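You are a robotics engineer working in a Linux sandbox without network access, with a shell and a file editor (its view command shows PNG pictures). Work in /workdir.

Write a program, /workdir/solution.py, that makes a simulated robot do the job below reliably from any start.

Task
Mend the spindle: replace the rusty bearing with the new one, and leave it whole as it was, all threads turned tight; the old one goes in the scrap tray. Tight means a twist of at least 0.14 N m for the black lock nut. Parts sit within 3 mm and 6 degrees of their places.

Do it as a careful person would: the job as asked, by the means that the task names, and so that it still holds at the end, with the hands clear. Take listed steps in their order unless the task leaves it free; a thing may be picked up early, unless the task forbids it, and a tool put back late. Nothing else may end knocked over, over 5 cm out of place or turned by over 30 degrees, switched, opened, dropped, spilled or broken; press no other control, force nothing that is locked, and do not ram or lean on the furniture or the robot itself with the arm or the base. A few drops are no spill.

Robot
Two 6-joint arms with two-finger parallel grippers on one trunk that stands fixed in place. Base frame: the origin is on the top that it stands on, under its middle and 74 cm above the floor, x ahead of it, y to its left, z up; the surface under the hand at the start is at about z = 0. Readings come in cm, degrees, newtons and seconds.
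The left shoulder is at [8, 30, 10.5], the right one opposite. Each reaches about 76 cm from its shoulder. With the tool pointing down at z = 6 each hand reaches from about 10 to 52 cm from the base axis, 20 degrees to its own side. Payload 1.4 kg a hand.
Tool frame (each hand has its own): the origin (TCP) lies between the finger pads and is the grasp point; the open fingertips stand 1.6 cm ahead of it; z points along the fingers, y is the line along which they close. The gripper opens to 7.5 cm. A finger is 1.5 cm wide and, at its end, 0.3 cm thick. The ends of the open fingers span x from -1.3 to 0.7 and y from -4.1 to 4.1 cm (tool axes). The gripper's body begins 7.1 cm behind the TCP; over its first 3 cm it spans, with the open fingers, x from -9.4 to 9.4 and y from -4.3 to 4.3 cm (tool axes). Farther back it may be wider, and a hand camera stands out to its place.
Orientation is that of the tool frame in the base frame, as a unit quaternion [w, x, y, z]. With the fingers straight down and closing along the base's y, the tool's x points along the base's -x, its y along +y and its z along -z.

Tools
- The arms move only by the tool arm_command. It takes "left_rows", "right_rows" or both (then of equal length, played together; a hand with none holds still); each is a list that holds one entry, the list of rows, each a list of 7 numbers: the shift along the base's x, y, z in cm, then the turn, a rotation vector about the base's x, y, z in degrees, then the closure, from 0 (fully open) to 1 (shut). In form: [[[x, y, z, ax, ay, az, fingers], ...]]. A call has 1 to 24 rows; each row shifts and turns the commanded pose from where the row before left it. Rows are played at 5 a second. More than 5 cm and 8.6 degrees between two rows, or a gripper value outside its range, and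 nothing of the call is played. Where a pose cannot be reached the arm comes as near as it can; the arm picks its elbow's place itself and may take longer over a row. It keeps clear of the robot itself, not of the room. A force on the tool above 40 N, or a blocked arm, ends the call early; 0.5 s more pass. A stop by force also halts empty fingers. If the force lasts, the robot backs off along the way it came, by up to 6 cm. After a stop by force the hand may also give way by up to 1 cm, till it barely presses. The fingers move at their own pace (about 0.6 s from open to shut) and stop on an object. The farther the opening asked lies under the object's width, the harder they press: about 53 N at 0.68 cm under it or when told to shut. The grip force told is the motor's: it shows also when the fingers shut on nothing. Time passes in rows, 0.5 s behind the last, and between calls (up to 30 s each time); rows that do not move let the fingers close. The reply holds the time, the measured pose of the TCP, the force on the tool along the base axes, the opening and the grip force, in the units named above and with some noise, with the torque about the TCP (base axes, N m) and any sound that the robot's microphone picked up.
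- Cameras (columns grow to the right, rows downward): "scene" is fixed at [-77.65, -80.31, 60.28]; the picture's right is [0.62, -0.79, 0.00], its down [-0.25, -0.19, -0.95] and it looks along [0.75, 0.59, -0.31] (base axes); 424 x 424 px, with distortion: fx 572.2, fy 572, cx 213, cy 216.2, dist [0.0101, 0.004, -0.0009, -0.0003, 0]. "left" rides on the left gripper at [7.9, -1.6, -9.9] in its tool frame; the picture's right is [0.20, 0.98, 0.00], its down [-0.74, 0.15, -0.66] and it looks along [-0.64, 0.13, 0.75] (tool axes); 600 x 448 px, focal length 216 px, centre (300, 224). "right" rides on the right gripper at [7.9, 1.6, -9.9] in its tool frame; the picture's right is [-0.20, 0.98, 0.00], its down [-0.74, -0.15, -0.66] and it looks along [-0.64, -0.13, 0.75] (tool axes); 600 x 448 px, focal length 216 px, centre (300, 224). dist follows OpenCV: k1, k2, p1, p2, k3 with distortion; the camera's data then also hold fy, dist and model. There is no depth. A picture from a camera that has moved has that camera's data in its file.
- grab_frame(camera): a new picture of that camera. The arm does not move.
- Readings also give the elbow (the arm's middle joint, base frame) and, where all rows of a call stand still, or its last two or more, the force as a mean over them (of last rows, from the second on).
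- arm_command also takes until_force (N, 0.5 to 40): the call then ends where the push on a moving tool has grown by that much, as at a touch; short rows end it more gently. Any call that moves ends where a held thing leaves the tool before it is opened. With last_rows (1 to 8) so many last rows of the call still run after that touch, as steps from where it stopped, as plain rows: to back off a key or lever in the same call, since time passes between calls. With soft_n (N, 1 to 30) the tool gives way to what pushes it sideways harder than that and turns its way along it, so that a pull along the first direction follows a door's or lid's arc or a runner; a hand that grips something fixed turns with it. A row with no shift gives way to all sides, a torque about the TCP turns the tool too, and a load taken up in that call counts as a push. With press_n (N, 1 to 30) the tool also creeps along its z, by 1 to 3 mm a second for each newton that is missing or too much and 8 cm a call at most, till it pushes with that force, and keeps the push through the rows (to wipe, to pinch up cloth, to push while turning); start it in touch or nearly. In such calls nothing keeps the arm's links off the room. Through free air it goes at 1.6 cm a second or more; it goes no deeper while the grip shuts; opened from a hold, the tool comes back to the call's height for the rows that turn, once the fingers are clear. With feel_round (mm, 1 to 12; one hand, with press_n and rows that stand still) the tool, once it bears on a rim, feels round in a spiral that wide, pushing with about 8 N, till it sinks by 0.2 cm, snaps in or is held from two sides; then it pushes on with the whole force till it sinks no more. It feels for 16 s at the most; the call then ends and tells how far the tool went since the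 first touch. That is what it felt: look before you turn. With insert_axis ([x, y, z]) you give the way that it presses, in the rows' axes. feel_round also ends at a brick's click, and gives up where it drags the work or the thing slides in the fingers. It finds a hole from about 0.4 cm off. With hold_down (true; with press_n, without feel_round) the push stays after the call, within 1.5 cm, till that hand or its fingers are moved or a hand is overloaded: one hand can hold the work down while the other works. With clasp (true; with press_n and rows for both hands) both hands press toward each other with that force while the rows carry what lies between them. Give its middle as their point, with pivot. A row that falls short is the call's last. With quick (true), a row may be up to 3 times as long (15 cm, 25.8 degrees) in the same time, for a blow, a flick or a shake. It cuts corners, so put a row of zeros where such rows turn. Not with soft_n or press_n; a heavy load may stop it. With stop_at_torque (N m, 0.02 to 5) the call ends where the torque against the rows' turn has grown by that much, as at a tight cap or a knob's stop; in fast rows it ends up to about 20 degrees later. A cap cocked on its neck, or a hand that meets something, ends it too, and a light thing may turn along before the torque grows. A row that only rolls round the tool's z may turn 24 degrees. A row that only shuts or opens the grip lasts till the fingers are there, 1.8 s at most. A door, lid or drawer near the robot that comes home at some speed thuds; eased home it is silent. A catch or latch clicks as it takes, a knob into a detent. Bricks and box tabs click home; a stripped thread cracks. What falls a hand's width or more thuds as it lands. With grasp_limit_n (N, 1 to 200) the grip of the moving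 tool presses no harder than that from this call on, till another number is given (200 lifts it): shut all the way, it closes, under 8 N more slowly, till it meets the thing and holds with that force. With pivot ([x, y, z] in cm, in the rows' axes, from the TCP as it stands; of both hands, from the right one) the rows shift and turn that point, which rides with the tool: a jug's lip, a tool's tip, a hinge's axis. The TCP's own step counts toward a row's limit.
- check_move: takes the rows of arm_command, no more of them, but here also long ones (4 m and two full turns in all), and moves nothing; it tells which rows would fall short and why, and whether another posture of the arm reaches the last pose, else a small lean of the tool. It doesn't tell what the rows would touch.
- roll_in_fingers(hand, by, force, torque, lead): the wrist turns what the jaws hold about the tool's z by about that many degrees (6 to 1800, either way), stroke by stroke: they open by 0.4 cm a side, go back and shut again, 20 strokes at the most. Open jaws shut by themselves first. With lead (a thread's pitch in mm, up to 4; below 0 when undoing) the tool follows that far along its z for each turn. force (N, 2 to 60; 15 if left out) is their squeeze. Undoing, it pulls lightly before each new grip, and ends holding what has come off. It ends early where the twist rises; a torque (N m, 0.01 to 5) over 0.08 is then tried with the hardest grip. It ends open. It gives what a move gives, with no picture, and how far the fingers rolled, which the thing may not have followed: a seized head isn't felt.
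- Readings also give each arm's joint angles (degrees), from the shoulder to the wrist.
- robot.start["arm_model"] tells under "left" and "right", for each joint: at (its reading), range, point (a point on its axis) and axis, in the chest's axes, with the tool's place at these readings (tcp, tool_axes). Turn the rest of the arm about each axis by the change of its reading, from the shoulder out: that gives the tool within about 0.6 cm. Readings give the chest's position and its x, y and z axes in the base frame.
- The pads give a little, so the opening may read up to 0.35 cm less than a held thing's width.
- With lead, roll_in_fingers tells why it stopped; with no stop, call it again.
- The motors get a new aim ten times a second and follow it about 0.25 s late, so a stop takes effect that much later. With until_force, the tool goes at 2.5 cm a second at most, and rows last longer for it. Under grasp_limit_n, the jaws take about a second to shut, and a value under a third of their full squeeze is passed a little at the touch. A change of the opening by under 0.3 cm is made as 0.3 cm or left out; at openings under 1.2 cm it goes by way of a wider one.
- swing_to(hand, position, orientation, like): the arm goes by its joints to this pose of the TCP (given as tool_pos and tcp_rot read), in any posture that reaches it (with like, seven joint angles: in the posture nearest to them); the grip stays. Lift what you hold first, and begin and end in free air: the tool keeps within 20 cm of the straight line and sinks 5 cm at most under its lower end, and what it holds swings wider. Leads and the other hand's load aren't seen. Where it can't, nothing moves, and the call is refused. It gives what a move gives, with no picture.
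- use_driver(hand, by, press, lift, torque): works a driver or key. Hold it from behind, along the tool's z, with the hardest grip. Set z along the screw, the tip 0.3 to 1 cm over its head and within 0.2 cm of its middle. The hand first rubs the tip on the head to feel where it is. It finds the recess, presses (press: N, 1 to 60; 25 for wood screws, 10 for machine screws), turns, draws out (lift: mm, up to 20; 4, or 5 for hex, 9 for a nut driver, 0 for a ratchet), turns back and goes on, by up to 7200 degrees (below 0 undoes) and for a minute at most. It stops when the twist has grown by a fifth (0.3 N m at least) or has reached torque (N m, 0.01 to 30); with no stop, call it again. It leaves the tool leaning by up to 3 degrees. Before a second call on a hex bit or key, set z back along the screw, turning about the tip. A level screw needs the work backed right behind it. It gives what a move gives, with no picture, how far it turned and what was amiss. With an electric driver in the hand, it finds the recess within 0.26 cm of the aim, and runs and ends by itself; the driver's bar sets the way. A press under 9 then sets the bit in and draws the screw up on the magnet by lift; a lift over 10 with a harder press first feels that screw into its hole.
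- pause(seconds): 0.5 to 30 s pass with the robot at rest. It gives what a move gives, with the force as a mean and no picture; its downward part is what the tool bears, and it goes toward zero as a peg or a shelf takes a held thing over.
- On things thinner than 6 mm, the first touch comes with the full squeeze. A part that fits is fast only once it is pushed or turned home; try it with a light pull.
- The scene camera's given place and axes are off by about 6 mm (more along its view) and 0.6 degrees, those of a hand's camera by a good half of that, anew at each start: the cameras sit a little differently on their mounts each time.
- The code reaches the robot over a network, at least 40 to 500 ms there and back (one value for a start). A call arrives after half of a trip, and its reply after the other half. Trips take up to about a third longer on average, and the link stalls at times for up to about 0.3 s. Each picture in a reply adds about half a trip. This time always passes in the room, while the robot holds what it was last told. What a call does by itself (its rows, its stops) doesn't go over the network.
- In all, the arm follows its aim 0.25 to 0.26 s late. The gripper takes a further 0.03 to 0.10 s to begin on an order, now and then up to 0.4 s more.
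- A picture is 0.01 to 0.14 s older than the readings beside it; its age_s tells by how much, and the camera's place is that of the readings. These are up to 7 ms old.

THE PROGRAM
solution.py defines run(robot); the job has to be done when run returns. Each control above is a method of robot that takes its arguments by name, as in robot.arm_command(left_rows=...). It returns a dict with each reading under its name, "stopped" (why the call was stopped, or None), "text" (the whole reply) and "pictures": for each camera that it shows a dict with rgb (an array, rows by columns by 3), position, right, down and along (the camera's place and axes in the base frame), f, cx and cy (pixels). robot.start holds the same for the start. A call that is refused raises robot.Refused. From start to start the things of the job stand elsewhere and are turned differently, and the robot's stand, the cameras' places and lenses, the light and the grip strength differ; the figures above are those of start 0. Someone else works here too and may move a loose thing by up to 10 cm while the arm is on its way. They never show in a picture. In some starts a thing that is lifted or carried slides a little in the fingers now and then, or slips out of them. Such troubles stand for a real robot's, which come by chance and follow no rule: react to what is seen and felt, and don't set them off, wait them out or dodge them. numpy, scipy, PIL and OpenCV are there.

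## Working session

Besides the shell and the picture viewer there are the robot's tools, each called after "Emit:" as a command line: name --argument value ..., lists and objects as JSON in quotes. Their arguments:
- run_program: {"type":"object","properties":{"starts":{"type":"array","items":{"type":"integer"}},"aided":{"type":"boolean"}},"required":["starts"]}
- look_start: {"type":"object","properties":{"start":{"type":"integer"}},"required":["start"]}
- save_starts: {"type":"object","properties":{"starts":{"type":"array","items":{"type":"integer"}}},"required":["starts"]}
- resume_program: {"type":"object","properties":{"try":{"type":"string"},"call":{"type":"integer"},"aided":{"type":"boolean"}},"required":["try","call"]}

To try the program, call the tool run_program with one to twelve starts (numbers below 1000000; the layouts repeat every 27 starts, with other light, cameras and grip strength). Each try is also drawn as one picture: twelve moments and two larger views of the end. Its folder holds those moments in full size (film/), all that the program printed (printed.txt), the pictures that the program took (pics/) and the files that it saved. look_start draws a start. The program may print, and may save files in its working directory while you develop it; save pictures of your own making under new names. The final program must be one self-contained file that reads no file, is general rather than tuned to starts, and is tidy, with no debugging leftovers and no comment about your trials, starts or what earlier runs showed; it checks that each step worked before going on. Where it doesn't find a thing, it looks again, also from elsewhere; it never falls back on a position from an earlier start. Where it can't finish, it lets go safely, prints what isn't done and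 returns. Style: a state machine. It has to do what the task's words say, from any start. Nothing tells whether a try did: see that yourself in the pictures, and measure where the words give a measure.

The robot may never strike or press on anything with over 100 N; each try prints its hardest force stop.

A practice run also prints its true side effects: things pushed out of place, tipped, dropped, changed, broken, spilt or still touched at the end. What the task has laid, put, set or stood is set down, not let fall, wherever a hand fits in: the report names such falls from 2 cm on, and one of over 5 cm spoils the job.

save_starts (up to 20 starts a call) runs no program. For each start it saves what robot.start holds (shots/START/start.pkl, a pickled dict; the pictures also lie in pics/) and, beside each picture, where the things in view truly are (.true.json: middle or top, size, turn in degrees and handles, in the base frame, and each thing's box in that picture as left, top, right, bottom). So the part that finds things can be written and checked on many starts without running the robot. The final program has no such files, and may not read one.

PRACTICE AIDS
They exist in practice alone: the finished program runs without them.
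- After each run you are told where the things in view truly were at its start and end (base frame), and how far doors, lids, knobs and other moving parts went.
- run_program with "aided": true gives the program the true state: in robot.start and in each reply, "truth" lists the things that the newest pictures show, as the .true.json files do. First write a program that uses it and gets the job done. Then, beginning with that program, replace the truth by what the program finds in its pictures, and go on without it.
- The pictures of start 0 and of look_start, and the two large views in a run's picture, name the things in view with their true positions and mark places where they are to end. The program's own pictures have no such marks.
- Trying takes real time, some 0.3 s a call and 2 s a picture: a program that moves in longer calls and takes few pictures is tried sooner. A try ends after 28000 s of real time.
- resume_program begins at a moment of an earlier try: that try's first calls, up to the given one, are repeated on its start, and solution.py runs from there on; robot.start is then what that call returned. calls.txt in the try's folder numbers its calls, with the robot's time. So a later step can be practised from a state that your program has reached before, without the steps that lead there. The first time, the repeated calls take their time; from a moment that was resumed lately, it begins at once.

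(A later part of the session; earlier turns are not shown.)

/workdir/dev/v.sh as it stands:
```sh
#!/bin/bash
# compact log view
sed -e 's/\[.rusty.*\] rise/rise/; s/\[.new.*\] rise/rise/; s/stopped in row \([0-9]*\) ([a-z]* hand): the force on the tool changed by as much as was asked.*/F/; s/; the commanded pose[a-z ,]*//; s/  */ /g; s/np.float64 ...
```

```bash
cd /workdir; dev/v.sh $(ls -d runs/*_start65 | tail -1)/log.txt | cut -c1-290 | awk '/== take_side/{f=1} f' | head -70
```

```text
== take_sideways call 458 t 836.0 left rise -0.10 load None cpu 1
 spindle 461 True sup 0.57/636 [0.02 -0.04 -0.01 -0.08 -0.02 -0.04] S [14.68 5.09 -0.82]
 settle 463 1 miss [-0.08 0.08 0.07]
 slide 464 True 12 miss [-0.05 0.12 0.07] tcp-S [-0.21 -0.52 15.26] lag [0.05 -0.21 -0.5] F [1.4 -1. 3.] w 5.80/0
 settle 464 0 miss [-0.05 0.12 0.07]
 grip lock nut dw -0.17 [0.15 -0. 0.57] pitch 90.3
 TRUTH 466 [('black lock nut', [14.0, 5.0, 15.1], 180, -119.0)] load-S [-0.07 0.01 14.5] lag [0.05 -0.19 -0.48] F [0.5 -0.3 2.2] w 3.59/49 [-0.16, 0.09, 0.07] lean 90.3 [77.85 -24.32 164.39 -52.56 90.89 2.33]
 slide 467 True None miss [0.04 -0.07 -0.61] load-S [0.04 -0.08 14.58] lag [-0.04 0.14 1.04] F [-0.6 0.4 -3.9] w 3.59/48
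 TRUTH 468 [('black lock nut', [14.0, 5.0, 15.1], 179, -119.0)] load-S [0.04 -0.08 14.58] lag [-0.04 0.14 1.04] F [-0.6 0.4 -3.9] w 3.59/48 [0.09, -0.07, -0.04] lean 89.4 [77.4 -25.49 163.58 -49.64 90.42 2.48]
 slide 469 True None miss [-0.03 -0.06 -1.14] load-S [-0.04 -0.09 14.74] lag [0.01 0.15 2.17] F [2.9 5.9 -6.2] w 3.59/48
 TRUTH 470 [('black lock nut', [14.0, 5.0, 15.3], 178, -119.0)] load-S [-0.04 -0.09 14.74] lag [0.01 0.15 2.17] F [2.9 5.9 -6.2] w 3.59/48 [0.15, -0.01, 0.09] lean 88.1 [77.73 -26.78 162.27 -45.79 90.83 2.34]
 slide 471 True None miss [-0.03 -0.17 -0.23] load-S [-0.03 -0.18 16.36] lag [0.03 0.27 1.42] F [-0.2 -1.7 -3.8] w 3.59/49
 TRUTH 472 [('black lock nut', [13.9, 4.9, 16.9], 179, -119.0)] load-S [-0.03 -0.18 16.36] lag [0.03 0.27 1.42] F [-0.2 -1.7 -3.8] w 3.59/49 [0.0, -0.04, -0.06] lean 89.8 [77.48 -29.54 161.08 -43.49 90.44 2.46]
 slide 473 True None miss [-0.03 -0.06 -0.33] load-S [-0.04 -0.06 16.76] lag [0.03 0.23 1.35] F [0.7 0.8 -4.6] w 3.59/48
 TRUTH 474 [('black lock nut', [13.9, 5.0, 17.3], 179, -119.0)] load-S [-0.04 -0.06 16.76] lag [0.03 0.23 1.35] F [0.7 0.8 -4.6] w 3.59/48 [0.1, 0.03, -0.01] lean 89.7 [77.55 -29.96 160.09 -41.97 90.52 2.56]
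== tip_over call 474 t 862.8 right rise 0.00 load lock nut cpu 2
 plan () call 476
 slide 479 False 8 miss [-0.58 -0.01 1.5] load [16.65 -48.04 2.69] lag [0.29 0.03 -0.03] F [0.7 0.3 -0.6] w 3.59/47
 TRUTH 480 [('black lock nut', [18.2, -47.2, 1.8], 56, 61.0)] load [16.65 -48.04 2.69] lag [0.29 0.03 -0.03] F [0.7 0.3 -0.6] w 3.59/47 [0.03, -0.02, 0.02] lean 36.6 [-22.36 12.18 130.21 57.03 120.97 -50.56]
 release load [16.65 -48.04 2.69] lag [0.29 0.03 -0.03] F [0.7 0.3 -0.6] w 3.59/47 lag6 -0.3 Tz 0.02
 TRUTH 483 [('black lock nut', [19.2, -46.5, 0.6], 0, 47.0)] tcp [17.42 -47.49 2.69] lag [0.19 -0.09 0.08] F [-1.4 -0.3 -1.7] w 5.77/0 [-0.06, 0.03, 0.0] lean 36.5 [-22.43 12.15 130.17 57.06 120.8 -50.53]
== find_part call 484 t 883.2 right rise 0.00 load None cpu 2
 match 486 lock nut [17.68 -47.06 0.33] from [17.62 -46.89 0.] rate 0.73 sup 0.74/84 true [19.2 -46.5 0.] tilt 0
== pick call 486 t 884.9 right rise 0.00 load None cpu 2
 plan (25, (-20.0)) call 489
 match 491 lock nut [17.58 -47.02 0.09] from [17.68 -47.06 0.33] rate 0.86 sup 0.55/96 true [19.2 -46.5 0.] tilt 0
 match 493 lock nut [17.62 -47.34 -0.15] from [17.58 -47.02 0.09] rate 0.83 sup 0.55/96 true [19.2 -46.5 0.] tilt 0
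 settle 496 3 miss [0.02 -0.09 0.1]
 slide 497 True 12 miss [-0.03 0.12 0.21] tcp [17.47 -46.71 1.9] lag [0.18 0.22 -0.58] F [-3. 1.8 7.] w 5.59/1
 settle 501 4 miss [-0.12 0.09 0.18]
 grip lock nut dw -0.10 [-0.02 0. 1.49] pitch 24.7
 held 504 True rate 0.79 sup 0.60/90 [0.01 -0.04 -0.04 1.92] p [-0.01 -0.04 1.53] pitch 26.7 load [16.94 -46.96 2.41] lag [0.39 -0.32 0.74] F [0.7 0.7 -4.1] w 3.66/53 true [18.3 -46.2 2.5] tilt 2
== put_on call 504 t 911.2 right rise 0.00 load lock nut cpu 3
 spindle 507 True sup 0.57/607 [0.01 0.01 -0.14 -0.19 -0.06 0.13] S [14.68 5.09 -0.81]
 held 507 True rate 0.62 sup 0.60/90 [0.04 -0.02 -0.04 0.57] p [-0.02 -0.05 1.59] pitch 27.2 load-S [-0.38 -0.25 16.07] lag [0.13 0.43 0.43] F [-1.2 -5.1 -3.3] w 3.66/54 true [13.6 4.6 16.1] tilt 1
 settle 510 3 miss [0.02 0. -0.04]
 spindle 511 True sup 0.56/602 [-0.1 0.01 -0.04 -0.06 0.05 0.26] S [14.68 5.09 -0.82]
 held 511 True rate 0.61 sup 0.66/89 [0.01 -0.01 -0.01 0.05] p [-0.03 -0.06 1.6] pitch 27.3 load-S [-0.14 0.03 16.55] lag [0.19 0.28 1.19] F [0. 0.3 -0.9] w 3.66/54 true [13.8 4.9 16.5] tilt 3
 settle 513 2 miss [-0.04 -0.01 -0.08]
 slide 514 True None miss [-0.04 0.15 0.44] load-S [-0.04 0.19 15.5] lag [0.09 -0.21 -0.05] F [0.6 4.6 5.5] w 3.66/53
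 release load-S [-0.04 0.19 15.5] lag [0.09 -0.21 -0.05] F [0.6 4.6 5.5] w 3.66/53 lag6 -0.5 Tz 0.0
 spindle 518 True sup 0.55/652 [-0.07 -0.02 0.06 0.03 0.01 0.17] S [14.67 5.08 -0.83]
 shaft 518 lock nut [0. 0. 15.6] rate 0.68 true [14. 5. 15.5] tilt 0
SCREW
END call 518 t 934.1 pics 18 cpu 4
```

```bash
cd /workdir && cat mk.sh && wc -l src/*.py && cat dev/x1.py && cat dev/ed.py
```

```text
#!/bin/bash
cat src/*.py "$@" > solution.py; python3 -m py_compile solution.py
  133 src/a_geometry.py
  158 src/b_shapes.py
  281 src/c_vision.py
  370 src/d_arm.py
   60 src/e_bench.py
  650 src/f_job.py
 1652 total

RESUME='/workdir/runs/026_start65/ck_439.pkl'
def show(a):
    v=a.look();log('   TRUTH',a.robot.n,[(t['name'],t.get('centre'),t.get('tilt'),t.get('yaw')) for t in a.robot.frame.get('truth') or [] if 'nut' in t['name']],where(a),a.robot.last[a.hand+'_ft_torque'],'lean %.1f'%np.degrees(np.arccos(-a.pose.R[2,2])),a.q)
def draw_off(j):
    a=j.arm;show(a)
    for z in (15.2,15.9,16.6,17.1):
        a.slide(a.placing(j.on_shaft(z)),pace=.5);show(a)
Job.draw_off=draw_off
Job.give_up=lambda j:None
Job.PATIENCE=2
wrap(Arm,'release',lambda a,r,*x:G['state']=='tip_over' and show(a),lambda a,*x:G['state']=='tip_over' and show(a))
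Job.screw=lambda j:log('SCREW')
def sub(path, old, new, n=1):
    s=open(path).read()
    assert s.count(old)>=1, (path, old)
    assert n!=1 or s.count(old)==1, (path, old, s.count(old))
    open(path,'w').write(s.replace(old,new))
def between(path,a,b,new):
    s=open(path).read();i=s.index(a);j=s.index(b,i+1)
    open(path,'w').write(s[:i]+new+s[j:])
A='src/d_arm.py';J='src/f_job.py';V='src/c_vision.py';B='src/e_bench.py';S='src/b_shapes.py';H='dev/h.py';Gm='src/a_geometry.py'
```

```bash
cd /workdir && cat src/f_job.py | head -420
```

```text
# --------------------------------------------------------------------------------------- job

class Job:
    """The state machine. Each state is a method that checks its own result and returns the next state."""

    PITCH = 25           # the tool's lean that keeps the gripper's body off the shaft
    SWEEP = 110          # half of one stroke on the nut
    TWIST = .33          # N m that the nut is tightened with, beyond the wrist's friction
    PATIENCE = 6         # how often one step may fail

    def __init__(self, robot):
        self.calibration = Calibration()
        self.left, self.right = (Arm(robot, hand, self.calibration) for hand in ("left", "right"))
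        self.arm, self.bench = self.left, Bench(self.calibration)
        self.stack, self.rise = [RUSTY] + MENDED[1:], 0.      # rise: of the top part, above its seat
        self.spindle_seen, self.calibrated, self.missing = False, set(), [NEW]
        self.lookouts = cycle(product((65, 40, 85, 55), (self.left, self.right)))
        self.nut_engaged, self.scrapped, self.tight = True, False, False
        self.troubles, self.failures = (Trouble, robot.Refused), Counter()

    def run(self):
        state = self.retract
        while state:
            try:
                state = state()
            except self.troubles as trouble:
                print("%s: %s" % (state.__name__, trouble))
                step = self.step(state)
                self.failures[step] += 1
                hopeless = self.failures[step] >= self.PATIENCE or sum(self.failures.values()) > 6 * self.PATIENCE
                state = self.give_up if hopeless else self.recover

    def step(self, state):
        """What tells one use of a state from the others."""
        return state.__name__, len(self.stack), self.scrapped

    # what the states share

    @property
    def spindle(self):
        return self.calibration.spindle().p

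    def on_shaft(self, level):
        return self.spindle + UP * level

    def nearest_arms(self, place):
        return sorted((self.left, self.right), key=lambda arm: arm.reach(place))

    def next_part(self):
        """The part to be taken from the bench next, if any."""
        if RUSTY in self.stack or NUT in self.stack:
            return None
        return MENDED[len(self.stack)] if self.scrapped else RUSTY

    def overview(self, arm, bearing):
        return arm.facing(arm.point(17, bearing, 21), 18)

    def rest(self, arm):
        arm.travel(self.overview(arm, 0))

    def use(self, arm):
        """Makes this the working arm, after the other has drawn back."""
        if arm is not self.arm:
            self.rest(self.arm)
            self.arm = arm
        return arm

    def sight_spindle(self):
        """Takes a picture and calibrates the working arm by the spindle in it."""
        for _ in range(2):
            view = self.arm.look()
            if self.arm.locate_spindle(view, spindle_solid(self.stack, self.rise)):
                return view
        raise Trouble("the spindle does not look as expected")

    def height_on_shaft(self, view, part, lowest):
        """Where a part is seen on the shaft (the middle of its underside), or None."""
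        frame, shaft = view.camera.inverse(), Solid([(*self.spindle[:2], .85, 0, SHAFT_TOP)])
        hidden = lambda points: view.behind_fingers(points) | shaft.blocks(view.camera.apply(points), view.camera.p)
        best, found = .3, None
        for level in np.arange(lowest - .2, SHAFT_TOP + .2, .5):
            aside = within(.7 if level > SHAFT_TOP - .5 else .08, .08)
            places = self.on_shaft(level) + lattice(aside, aside, np.arange(0, .5, .05))
            scores = view.rate(part_solid(part), frame, places + UP * part.height / 2, hidden)
            scores -= .1 * span(places, self.spindle)
            if scores.max() > best:
                best, found = scores.max(), places[scores.argmax()]
        return found

    def check_grip(self):
        arm = self.arm
        if not arm.spans(arm.load.part):
            raise Trouble("the %s has left the fingers" % arm.load.part.name)

    def plan(self, arm, options, width, spared=None):
        """The first of some (pose, ...) options that keeps clear of things and that the arm can reach."""
        rooms = [self.bench.clearance(option[0], width, spared) for option in options]
        spare = .7 + .3 * self.failures[self.step(self.pick)]
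        for least, most in ((1.2, np.inf), (.4, 1.2)):
            for option, room in zip(options, rooms):
                if least <= room <= most and arm.can_reach(option[0], spare):
                    return option
        return None

    def swivels(self, arm):
        return [arm.side * swivel for swivel in (0, 20, 35, 50, -30, 70, -60, 95, -90)]

    def hover(self, place, swivel):
        """Brings the held part to a place in the air and takes a picture from there."""
        self.arm.travel(self.arm.placing(place, swivel))
        self.check_grip()
        view = self.arm.look()
        self.arm.locate_load(view)
        return view

    def lay_down(self, place, swivel, width):
        """Lowers the held part till it bears at a place, lets go, and notes where it then lies."""
        arm, part = self.arm, self.arm.load.part
        arm.slide(arm.placing(place + 1.5 * UP, swivel), until_force=15)
        arm.settle(arm.placing(place + 1.2 * UP, swivel), .3, .5, 2)
        for depth in (.5, .5, 1., 1.5):
            self.check_grip()
            arm.slide(arm.placing(place - depth * UP, swivel), pace=.4, until_force=9)
            height = arm.load_place[2] - place[2]
            if .25 - depth < height < .6:
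                break
        if height > 1.2:
            raise Trouble("something is in the way of the " + part.name)
        laid = arm.load_place
        arm.release(width)
        self.missing.append(part)
        arm.slide(arm.pose.shifted(4.5 * UP))
        view = arm.look()
        found = view.match_part(part, laid, 1.5)
        if found is None:
            raise Trouble("the %s is not where it was laid" % part.name)
        self.record(part, found, view)

    # states

    def retract(self):
        """Draws both hands back from where they start, narrow and outward, so that they hook nothing."""
        for arm in (self.right, self.left):
            arm.set_opening(1.5)
            aside = arm.pose.shifted([-2, 2.5 * arm.side, 1])
            if not arm.slide(aside, self.overview(arm, 10 * arm.side)):
                raise Trouble("the %s arm was stopped on its way" % arm.hand)
            arm.set_opening(arm.OPEN)
        return self.decide

    def decide(self):
        """Chooses the next step from where the parts are."""
        load, top = self.arm.load, self.stack[-1] if self.stack else None
        if not self.spindle_seen:
            return self.find_spindle
        if len(self.calibrated) < 2:
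            return self.calibrate
        if load and load.part is RUSTY:
            return self.scrap
        if load and load.pitch > 70:
            return self.tip_over
        if load:
            return self.put_on if load.part is self.next_part() and abs(load.pitch - self.PITCH) < 5 else self.park
        if not self.bench.tray:
            return self.find_tray
        if self.missing:
            return self.find_part
        if RUSTY in self.stack:
            return self.unscrew if self.nut_engaged else self.take_off
        if top and self.rise > (THREAD_LENGTH + .25 if top is NUT else .25):
            return self.take_off
        if top is not NUT:
            return self.pick
        if self.rise < THREAD_LENGTH / 2 and not self.nut_engaged:
            return self.take_sideways
        return self.finish if self.tight else self.screw

    def find_spindle(self):
        """Looks for the spindle with either hand, from other bearings each time, and once more facing it."""
        for _ in range(6):
            bearing, arm = next(self.lookouts)
            if self.spot_spindle(arm, -arm.side * bearing) and self.spot_spindle(arm, arm.bearing(self.spindle)):
                self.spindle_seen = True
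                return self.decide
        raise Trouble("the spindle was not found")

    def spot_spindle(self, arm, bearing):
        """Begins the calibration afresh with what looks most like the spindle from above a bearing."""
        def support(place):
            self.calibration.restart(place)
            return arm.locate_spindle(view, spindle_solid(self.stack))

        self.use(arm).travel(self.overview(arm, bearing))
        view = arm.look()
        places = [place + [0, 0, quarter] for place in view.spindle_places() for quarter in (0, 90)]
        return places and support(max(places, key=support)) and support(self.calibration.x[:3])

    def calibrate(self):
        """Looks at the spindle from several poses with one arm, and over that arm's side of the bench."""
        arm = self.use(self.arm if self.arm.hand not in self.calibrated else
                       self.left if self.arm is self.right else self.right)
        arm.travel(self.overview(arm, arm.bearing(self.spindle)))
        arm.locate_spindle(arm.look(), spindle_solid(self.stack))
        matched = 0
        for back, aside, z, pitch, swivel in ((4, 0, 21.5, 20, 0), (0, 2, 20.5, 25, -30), (2, -2, 20, 18, 35)):
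            point = arm.point(arm.reach(self.spindle) - back, arm.bearing(self.spindle) + 2 * aside, z)
            arm.slide(arm.facing(point, pitch, swivel))
            matched += arm.locate_spindle(arm.look(), spindle_solid(self.stack)) > 0
        if matched < 2 or not arm.mount_known:
            self.spindle_seen, self.calibrated = False, set()
            raise Trouble("the %s arm could not be calibrated" % arm.hand)
        self.calibrated.add(arm.hand)
        self.survey()
        return self.decide

    def survey(self):
        """Looks over the working arm's side of the bench."""
        for bearing in (-55, -5, 45):
            self.arm.travel(self.overview(self.arm, self.arm.side * bearing))
            self.take_stock(self.arm.look())

    def take_stock(self, view):
        """Notes the bare bench, the tray and the missing parts in a view from above."""
        self.bench.note(view)
        self.bench.tray = self.bench.tray or view.find_tray()
        for part in list(self.missing):
            place = view.search_part(part, self.bench.places.values())
            if place is not None:
                self.record(part, place, view)

    def record(self, part, place, view):
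        """Notes where a part was seen to lie. The rusty bearing is done with once it lies in the tray."""
        self.missing.remove(part)
        if part is RUSTY and view.is_in_tray(place):
            self.scrapped = True
        else:
            self.bench.places[part] = place

    def search(self, arms, found):
        """Looks over the bench, first from above, then toward the arms' feet, then far out, till found()."""
        def poses(arm):
            bearings = sorted(arm.side * np.arange(-90, 91, 45), key=lambda b: abs(b - arm.bearing(arm.pose.p)))
            yield [arm.facing(arm.point(17, b, 16), 4) for b in bearings]
            yield [arm.facing(arm.point(20, arm.side * b, 15), 0, arm.side * swivel)
                   for b, swivel in ((-10, -100), (-40, -100), (-25, 0), (-50, 100), (0, 100))]
            yield [arm.facing(arm.point(21, b, 27), 35) for b in bearings]

        for stage, arm in product(range(3), arms):
            for pose in list(poses(self.use(arm)))[stage]:
                if self.bench.clearance(pose, arm.OPEN) > 2:
                    arm.travel(pose)
                    self.take_stock(arm.look())
                    if found():
                        return True
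        return False

    def find_tray(self):
        if not self.search([self.right, self.left], lambda: self.bench.tray):
            raise Trouble("the scrap tray was not found")
        return self.decide

    def find_part(self):
        """Looks for a missing part on the shaft and all over the bench."""
        arm, part = self.arm, self.missing[0]
        arm.opening = arm.OPEN
        if arm.pose.p[2] < 10:
            arm.travel(Pose(at_height(arm.pose.p, 10), arm.pose.R))
        view = arm.look()
        self.take_stock(view)
        if part in self.missing and not any(other.seat >= part.seat for other in self.stack):
            arm.travel(arm.gripping(self.on_shaft(SHAFT_TOP + 2.2), 0, self.PITCH))
            view = self.sight_spindle()
            floor = self.stack[-1].seat + self.stack[-1].height if self.stack else RUSTY.seat
            place = self.height_on_shaft(view, part, floor)
            if place is not None and view.has_colour(part, place):
                self.missing.remove(part)
                self.stack.append(part)
                self.rise = place[2] - part.seat
                return self.decide
            self.take_stock(view)
        arms = sorted((self.left, self.right), key=lambda other: other is not arm)
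        if part in self.missing and not self.search(arms, lambda: part not in self.missing):
            raise Trouble("the %s was not found" % part.name)
        return self.decide

    def reach_round_nut(self):
        """Brings the nearer hand upright round the nut."""
        arm = self.use(self.nearest_arms(self.spindle)[0])
        arm.opening = 2 * NUT.radius + 2
        arm.travel(arm.facing(self.on_shaft(arm.HIGH), 12))
        self.sight_spindle()
        arm.settle(arm.facing(self.on_shaft(arm.HIGH - .6), 8), .25, .5, 2)
        if not arm.slide(arm.facing(self.nut_grip(), 0), pace=1, until_force=15):
            raise Trouble("the fingers met something on their way round the nut")
        self.measure_nut()
        return arm

    def nut_grip(self):
        return self.on_shaft(NUT.seat + self.rise * .85 + 1.2)

    def measure_nut(self):
        place = self.height_on_shaft(self.sight_spindle(), NUT, NUT.seat)
        if place is None:
            raise Trouble("the nut was not seen")
        self.rise = np.clip(place[2] - NUT.seat, 0, THREAD_LENGTH)

    def stroke(self, way, squeeze, step=13., press=0., **options):
        """One stroke on the nut, undoing (1) or doing up (-1). Returns its angle and whether it ran to its end."""
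        arm = self.arm
        arm.twist(self.nut_grip(), -way * self.SWEEP)
        arm.settle(arm.facing(self.nut_grip(), 0, -way * self.SWEEP), .2, .3, 2)
        start, arm.opening = arm.swivel(), 2 * NUT.radius - squeeze
        ended = arm.twist(self.nut_grip(), way * self.SWEEP, way * .09 - press, step, **options)
        angle, gripped = abs(arm.swivel() - start), arm.spans(NUT)
        arm.opening = 2 * NUT.radius + 1.5
        if not gripped:
            raise Trouble("the fingers missed the nut")
        self.rise = np.clip(self.rise + way * angle / 360 * THREAD_PITCH, 0, THREAD_LENGTH)
        return angle, ended

    def leave_nut(self):
        arm = self.arm
        arm.opening = 2 * NUT.radius + 2
        arm.twist(self.nut_grip(), 0)
        arm.slide(arm.facing(self.on_shaft(arm.HIGH + .5), 14))

    def unscrew(self):
        """Turns the nut off its thread; it stays lying on the shaft."""
        self.reach_round_nut()
        needed = max(360, (THREAD_LENGTH - self.rise) / THREAD_PITCH * 360 + 150)
        for count in range(18):
            needed -= self.stroke(1, 1. if self.rise < .15 else .5)[0]
            if count % 3 == 2 or needed < 0:
                self.measure_nut()
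            if needed < 0 and self.rise > THREAD_LENGTH - .17:
                self.leave_nut()
                self.nut_engaged = False
                return self.decide
        raise Trouble("the nut does not come off")

    def take_off(self):
        """Lifts the top part off the shaft."""
        part = self.stack[-1]
        arm = self.use(self.nearest_arms(self.bench.tray.p)[0] if part is RUSTY else self.parking_arm())
        grasp = lambda place: arm.gripping(place, part.gap, self.PITCH)
        overhang = self.stack[-2].radius - part.radius if len(self.stack) > 1 else 0
        arm.opening = 2 * part.radius + (min(1.5, 2 * overhang - .5) if overhang > .6 else 1.5)
        arm.travel(grasp(self.on_shaft(max(SHAFT_TOP, part.seat + self.rise + part.height) + 1)))
        place = self.height_on_shaft(self.sight_spindle(), part, min(part.seat, part.seat + self.rise))
        if place is None:
            self.missing.append(self.stack.pop())
            self.rise = 0.
            raise Trouble("the %s is not on the shaft" % part.name)
        balanced = place[2] > SHAFT_TOP - .2
        self.rise = place[2] - part.seat if abs(place[2] - part.seat - self.rise) > .3 else self.rise
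        offset = at_height((place - self.spindle) * balanced, part.seat + self.rise)
        arm.slide(grasp(self.spindle + offset + (part.height + .5) * UP), pace=1.5, until_force=15)
        self.sight_spindle()
        arm.settle(grasp(self.spindle + offset + (part.height + .1) * UP), .2, .4, 2)
        goal = grasp(self.spindle + offset)
        arm.slide(goal, pace=.5, until_force=12)
        arm.settle(goal, .15, .12)
        if np.linalg.norm(goal.p - arm.pose.p) > .45:
            raise Trouble("the fingers did not get round the " + part.name)
        arm.grip(part, self.spindle + offset)
        self.stack.pop()
        self.rise = 0.
        self.draw_off()
        if not arm.locate_load(arm.look()):
            raise Trouble("the %s was not seen in the fingers" % part.name)
        if self.load_on_shaft():
            raise Trouble("the %s did not come clear of the shaft" % part.name)
        return self.decide

    def load_on_shaft(self):
        place = self.arm.load_place
        return span(place, self.spindle) < 1.5 and place[2] < SHAFT_TOP + .3

    def draw_off(self):
        """Lifts the held part off the shaft, easing off where it sticks. Failing that, lowers it and lets go."""
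        arm, part = self.arm, self.arm.load.part
        for _ in range(3):
            arm.slide(arm.placing(self.on_shaft(SHAFT_TOP + 1.1)), pace=1, until_force=16)
            self.check_grip()
            if arm.load_place[2] > SHAFT_TOP + .5:
                return
            arm.play([arm.q])
        arm.slide(arm.placing(self.on_shaft(part.seat)), pace=.5, until_force=10)
        arm.release(2 * part.radius + 1.4)
        self.missing.append(part)
        self.nut_engaged = part is NUT and RUSTY in self.stack
        raise Trouble("the %s sticks on the shaft" % part.name)

    def parking_arm(self):
        """The arm on the side away from the tray."""
        return self.nearest_arms(self.bench.tray.p)[1]

    def park(self):
        """Lays the held part on a bare spot of the bench."""
        arm, part = self.arm, self.arm.load.part
        width = 2 * part.radius + 1.4
        for _ in range(4):
            options = [(arm.placing(spot, swivel), spot, swivel)
                       for spot in self.bench.spots(arm, arm.load.pitch) for swivel in self.swivels(arm)[:3]]
            option = self.plan(arm, options, width)
            if option is None:
                self.survey()
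                raise Trouble("there is no room for the " + part.name)
            _, spot, swivel = option
            view = self.hover(spot + 8 * UP, swivel)
            self.bench.note(view)
            if self.bench.is_bare(view, spot):
                self.lay_down(spot, swivel, width)
                return self.decide
        raise Trouble("no bare spot was found for the " + part.name)

    def scrap(self):
        """Lays the rusty bearing in the tray, looking for the tray again on the way down."""
```

```bash
cd /workdir && sed -n 420,660p src/f_job.py
```

```text
        """Lays the rusty bearing in the tray, looking for the tray again on the way down."""
        arm, width = self.arm, 2 * RUSTY.radius + .9
        if not self.bench.tray and not self.search([arm], lambda: self.bench.tray):
            raise Trouble("the scrap tray was not found")
        tray = self.bench.tray
        floor = sorted(lattice([-1, 0, 1], [-2.2, 0, 2.2], [TRAY_FLOOR]), key=np.linalg.norm)
        options = [(arm.placing(tray.apply(spot), swivel), spot, swivel)
                   for spot in floor for swivel in self.swivels(arm)]
        option = self.plan(arm, options, width)
        if option is None:
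            raise Trouble("the scrap tray cannot be reached")
        _, spot, swivel = option
        self.bench.tray = self.hover(tray.apply(spot) + 9 * UP, swivel).find_tray() or tray
        if span(self.bench.tray.p, tray.p) > 2:
            raise Trouble("the scrap tray is not where it was")
        place = at_height(tray.apply(spot) + self.bench.tray.p - tray.p, TRAY_FLOOR)
        if not self.hover(place + 4.5 * UP, swivel).is_in_tray(place):
            self.bench.tray = None
            raise Trouble("the scrap tray is not under the hand")
        self.lay_down(place, swivel, width)
        return self.decide

    def plan_grasp(self, part):
        """An arm, a lean and a swivel for taking a part from the bench, at the working lean if it can be."""
        place, width = self.bench.places[part], 2 * part.radius + 1.8
        arms = self.nearest_arms(self.bench.tray.p if part is RUSTY else place)
        for arm in (arm for arm in arms if arm.reach(place) < 48):
            self.use(arm)
            if arm.reach(place) < 23:
                arm.travel(self.overview(arm, arm.bearing(place)))
            options = [(arm.gripping(place, part.gap, pitch, swivel), pitch, swivel)
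                       for pitch in (self.PITCH, 12, 0, -12, -24) for swivel in self.swivels(arm)]
            option = self.plan(arm, options, width, part)
            if option:
                return arm, option[1], option[2]
        del self.bench.places[part]
        self.missing.append(part)
        raise Trouble("the %s cannot be reached" % part.name)

    def pick(self):
        """Takes the next part from the bench, looking for it again on the way down."""
        part = self.next_part()
        arm, pitch, swivel = self.plan_grasp(part)
        grasp = lambda height: arm.gripping(self.bench.places[part] + height * UP, part.gap, pitch, swivel)
        arm.opening = 2 * part.radius + 1.8
        for height, reach in ((7.5, 2.4), (3., 1.)):
            arm.travel(grasp(height))
            expected = self.bench.places.pop(part)
            found = arm.look().match_part(part, expected, reach)
            if found is None:
                self.missing.append(part)
                raise Trouble("the %s is not where it was" % part.name)
            self.bench.places[part] = found
        arm.settle(grasp(part.height + .4), .2, .4, 3)
        arm.slide(grasp(0), pace=.5, until_force=12)
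        arm.settle(grasp(0), .18, .12)
        if np.linalg.norm(grasp(0).p - arm.pose.p) > .5:
            raise Trouble("the fingers did not get round the " + part.name)
        arm.grip(part, self.bench.places[part])
        del self.bench.places[part]
        arm.slide(arm.pose.shifted(3 * UP))
        self.check_grip()
        if not arm.locate_load(arm.look()):
            raise Trouble("the %s was not seen in the fingers" % part.name)
        return self.decide

    def aim(self, level):
        """Looks at the shaft and the held part, and brings the part over the shaft at a level."""
        arm = self.arm
        self.check_grip()
        if not arm.locate_load(self.sight_spindle()):
            raise Trouble("the %s was not seen in the fingers" % arm.load.part.name)
        arm.settle(arm.placing(self.on_shaft(level)), .07, .15, 5)

    def feel_for_shaft(self, radius):
        """Bears down lightly and circles, so that the held part drops over what it rests on."""
        arm = self.arm
        below = self.on_shaft(arm.load_place[2] - .45)
        spiral = [below + turn(UP * 45 * k) @ [radius * min(1, (k + 2) / 14), 0, 0] for k in range(21)]
        arm.play(arm.leading(arm.route([arm.placing(point) for point in spiral + [below]])))

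    def lower_onto(self, seat):
        """Lowers the held part along the shaft in steps too short to press hard, feeling round where it catches."""
        arm, catches = self.arm, 0
        low_enough = min(seat + .35, SHAFT_TOP - .28)
        while arm.load_place[2] > low_enough and catches < (3 if arm.load_place[2] > SHAFT_TOP - .25 else 6):
            goal = max(arm.load_place[2] - 1.2, seat - .45)
            arm.slide(arm.placing(self.on_shaft(goal)), pace=.5)
            self.check_grip()
            if arm.load_place[2] > max(goal + .6, low_enough):
                self.feel_for_shaft(.25 + .08 * (catches % 3))
                catches += 1
        if arm.load_place[2] > min(seat + 1.2, SHAFT_TOP - .25):
            raise Trouble("the %s does not go down the shaft" % arm.load.part.name)

    def put_on(self):
        """Slips the held part over the shaft and lets it go on its seat."""
        arm, part = self.arm, self.arm.load.part
        seat = part.seat + (THREAD_LENGTH if part is NUT else 0)
        arm.travel(arm.placing(self.on_shaft(SHAFT_TOP + 1.2)))
        self.aim(SHAFT_TOP + .65)
        self.aim(SHAFT_TOP + .3)
        if abs(arm.load.pitch - self.PITCH) > 5:
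            return self.decide
        self.lower_onto(seat)
        arm.release(2 * part.radius + 1.4)
        self.missing.append(part)
        arm.slide(arm.gripping(self.on_shaft(max(SHAFT_TOP, seat + part.height) + 1.2), 0, self.PITCH))
        view = arm.look()
        arm.locate_spindle(view, spindle_solid(self.stack + [part], seat - part.seat))
        place = self.height_on_shaft(view, part, part.seat)
        if place is None:
            raise Trouble("the %s is not on the shaft" % part.name)
        self.missing.remove(part)
        self.stack.append(part)
        self.rise = place[2] - part.seat
        if not -THREAD_LENGTH / 2 < place[2] - seat < .25:
            raise Trouble("the %s is not on its seat" % part.name)
        self.rise = seat - part.seat
        return self.decide

    def take_sideways(self):
        """A nut that has slid past its thread is upside down. Takes it off again with the fingers level."""
        arm, place = self.use(self.nearest_arms(self.spindle)[1]), self.on_shaft(NUT.seat + self.rise)
        arm.opening = 2 * NUT.radius + 2
        arm.travel(arm.gripping(self.on_shaft(SHAFT_TOP + 1.5), 0, self.PITCH))
        self.sight_spindle()
        goal = arm.gripping(place, .15, 90) @ Pose([0, 0, .8])
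        arm.slide(goal.shifted(3 * UP))
        arm.settle(goal.shifted(1.8 * UP), .2, .3)
        arm.slide(goal, pace=.5, until_force=12)
        arm.settle(goal, .2, .15)
        arm.grip(NUT, place)
        self.stack.pop()
        self.rise = 0.
        self.draw_off()
        return self.decide

    def tip_over(self):
        """Sets the nut on its rim, turned so far that it settles on its other face."""
        arm, width, pitch = self.arm, 2 * NUT.radius + 2, -35
        arm.slide(arm.facing(at_height(arm.pose.p, arm.HIGH + 1), self.PITCH))
        options = [(arm.facing(spot + 2.2 * UP, pitch, swivel),)
                   for spot in self.bench.spots(arm, pitch) for swivel in self.swivels(arm)[::-1]]
        option = self.plan(arm, options, width)
        if option is None:
            self.survey()
            raise Trouble("there is no room for the " + NUT.name)
        arm.travel(option[0].shifted(2.5 * UP))
        arm.slide(option[0].shifted(-UP), pace=.4, until_force=8)
        self.check_grip()
        arm.release(width)
        self.missing.append(NUT)
        arm.slide(arm.pose.shifted(6 * UP))
        return self.decide

    def screw(self):
        """Runs the nut down its thread."""
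        self.nut_engaged = True
        self.reach_round_nut()
        for count in range(20):
            starting, near = self.rise > THREAD_LENGTH - .2, self.rise < .15
            _, ended = self.stroke(-1, .5, 8 if near else 13, .3 * starting, stop_at_torque=.15)
            if not ended or near or count % 3 == 2:
                self.arm.release(self.arm.opening)
                self.measure_nut()
            if not ended and self.rise < .22:
                return self.tighten
        raise Trouble("the nut does not run down")

    def tighten(self):
        """Turns the nut on in small steps till it resists with the twist wanted."""
        arm = self.arm
        arm.twist(self.nut_grip(), 85)
        arm.twist(self.nut_grip(), 70, step=4)
        friction = abs(arm.torque)
        arm.settle(arm.facing(self.nut_grip(), 0, 70), .12, .2)
        arm.set_opening(2 * NUT.radius - 1.1)
        if not arm.spans(NUT):
            raise Trouble("the fingers missed the nut")
        goal, twist = arm.swivel(), 0
        while twist < self.TWIST and goal > -40:
            goal -= 3 if twist < .15 else 1.5
            arm.play([arm.joints_toward(arm.facing(self.nut_grip(), 0, goal), arm.q)])
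            twist = arm.torque - friction
        arm.release(2 * NUT.radius + 2)
        self.measure_nut()
        self.leave_nut()
        if twist < self.TWIST or self.rise > .25:
            raise Trouble("the nut is not tight")
        self.rise, self.tight = 0., True
        return self.decide

    def recover(self):
        """Finds out whether the hand still holds its part, and lifts it clear."""
        arm = self.arm
        if arm.load and not arm.spans(arm.load.part):
            self.missing.append(arm.load.part)
            arm.load = None
        if not arm.load:
            arm.set_opening(max(arm.width + .8, arm.opening))
        elif self.load_on_shaft():
            self.draw_off()
        at_spindle = span(arm.pose.p, self.spindle) < 5
        arm.slide(arm.pose.shifted(UP * max(0, arm.HIGH - arm.pose.p[2] if at_spindle else 5 - arm.pose.p[2])),
                  pace=1, until_force=25)
        return self.decide

    def finish(self):
        self.rest(self.arm)
        print("The spindle is mended and the rusty bearing is in the scrap tray.")

    def give_up(self):
        """Sets down what is held, draws the hand back and says what is left to do."""
        arm = self.arm
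        with suppress(*self.troubles):
            if arm.load:
                self.park()
        with suppress(*self.troubles):
            if arm.load:
                arm.slide(arm.pose.shifted(-UP * (arm.load_place[2] + .5)), pace=.5, until_force=12)
                arm.release(2 * arm.load.part.radius + 1.4)
        with suppress(*self.troubles):
            self.rest(arm)
        undone = [] if self.scrapped else ["the rusty bearing is not in the scrap tray"]
        undone += ["the %s is not on the spindle" % part.name for part in MENDED if part not in self.stack]
        print("Not done: " + "; ".join(undone + ["the lock nut has not been tightened"] * (not self.tight)) + ".")


def run(robot):
    Job(robot).run()
```

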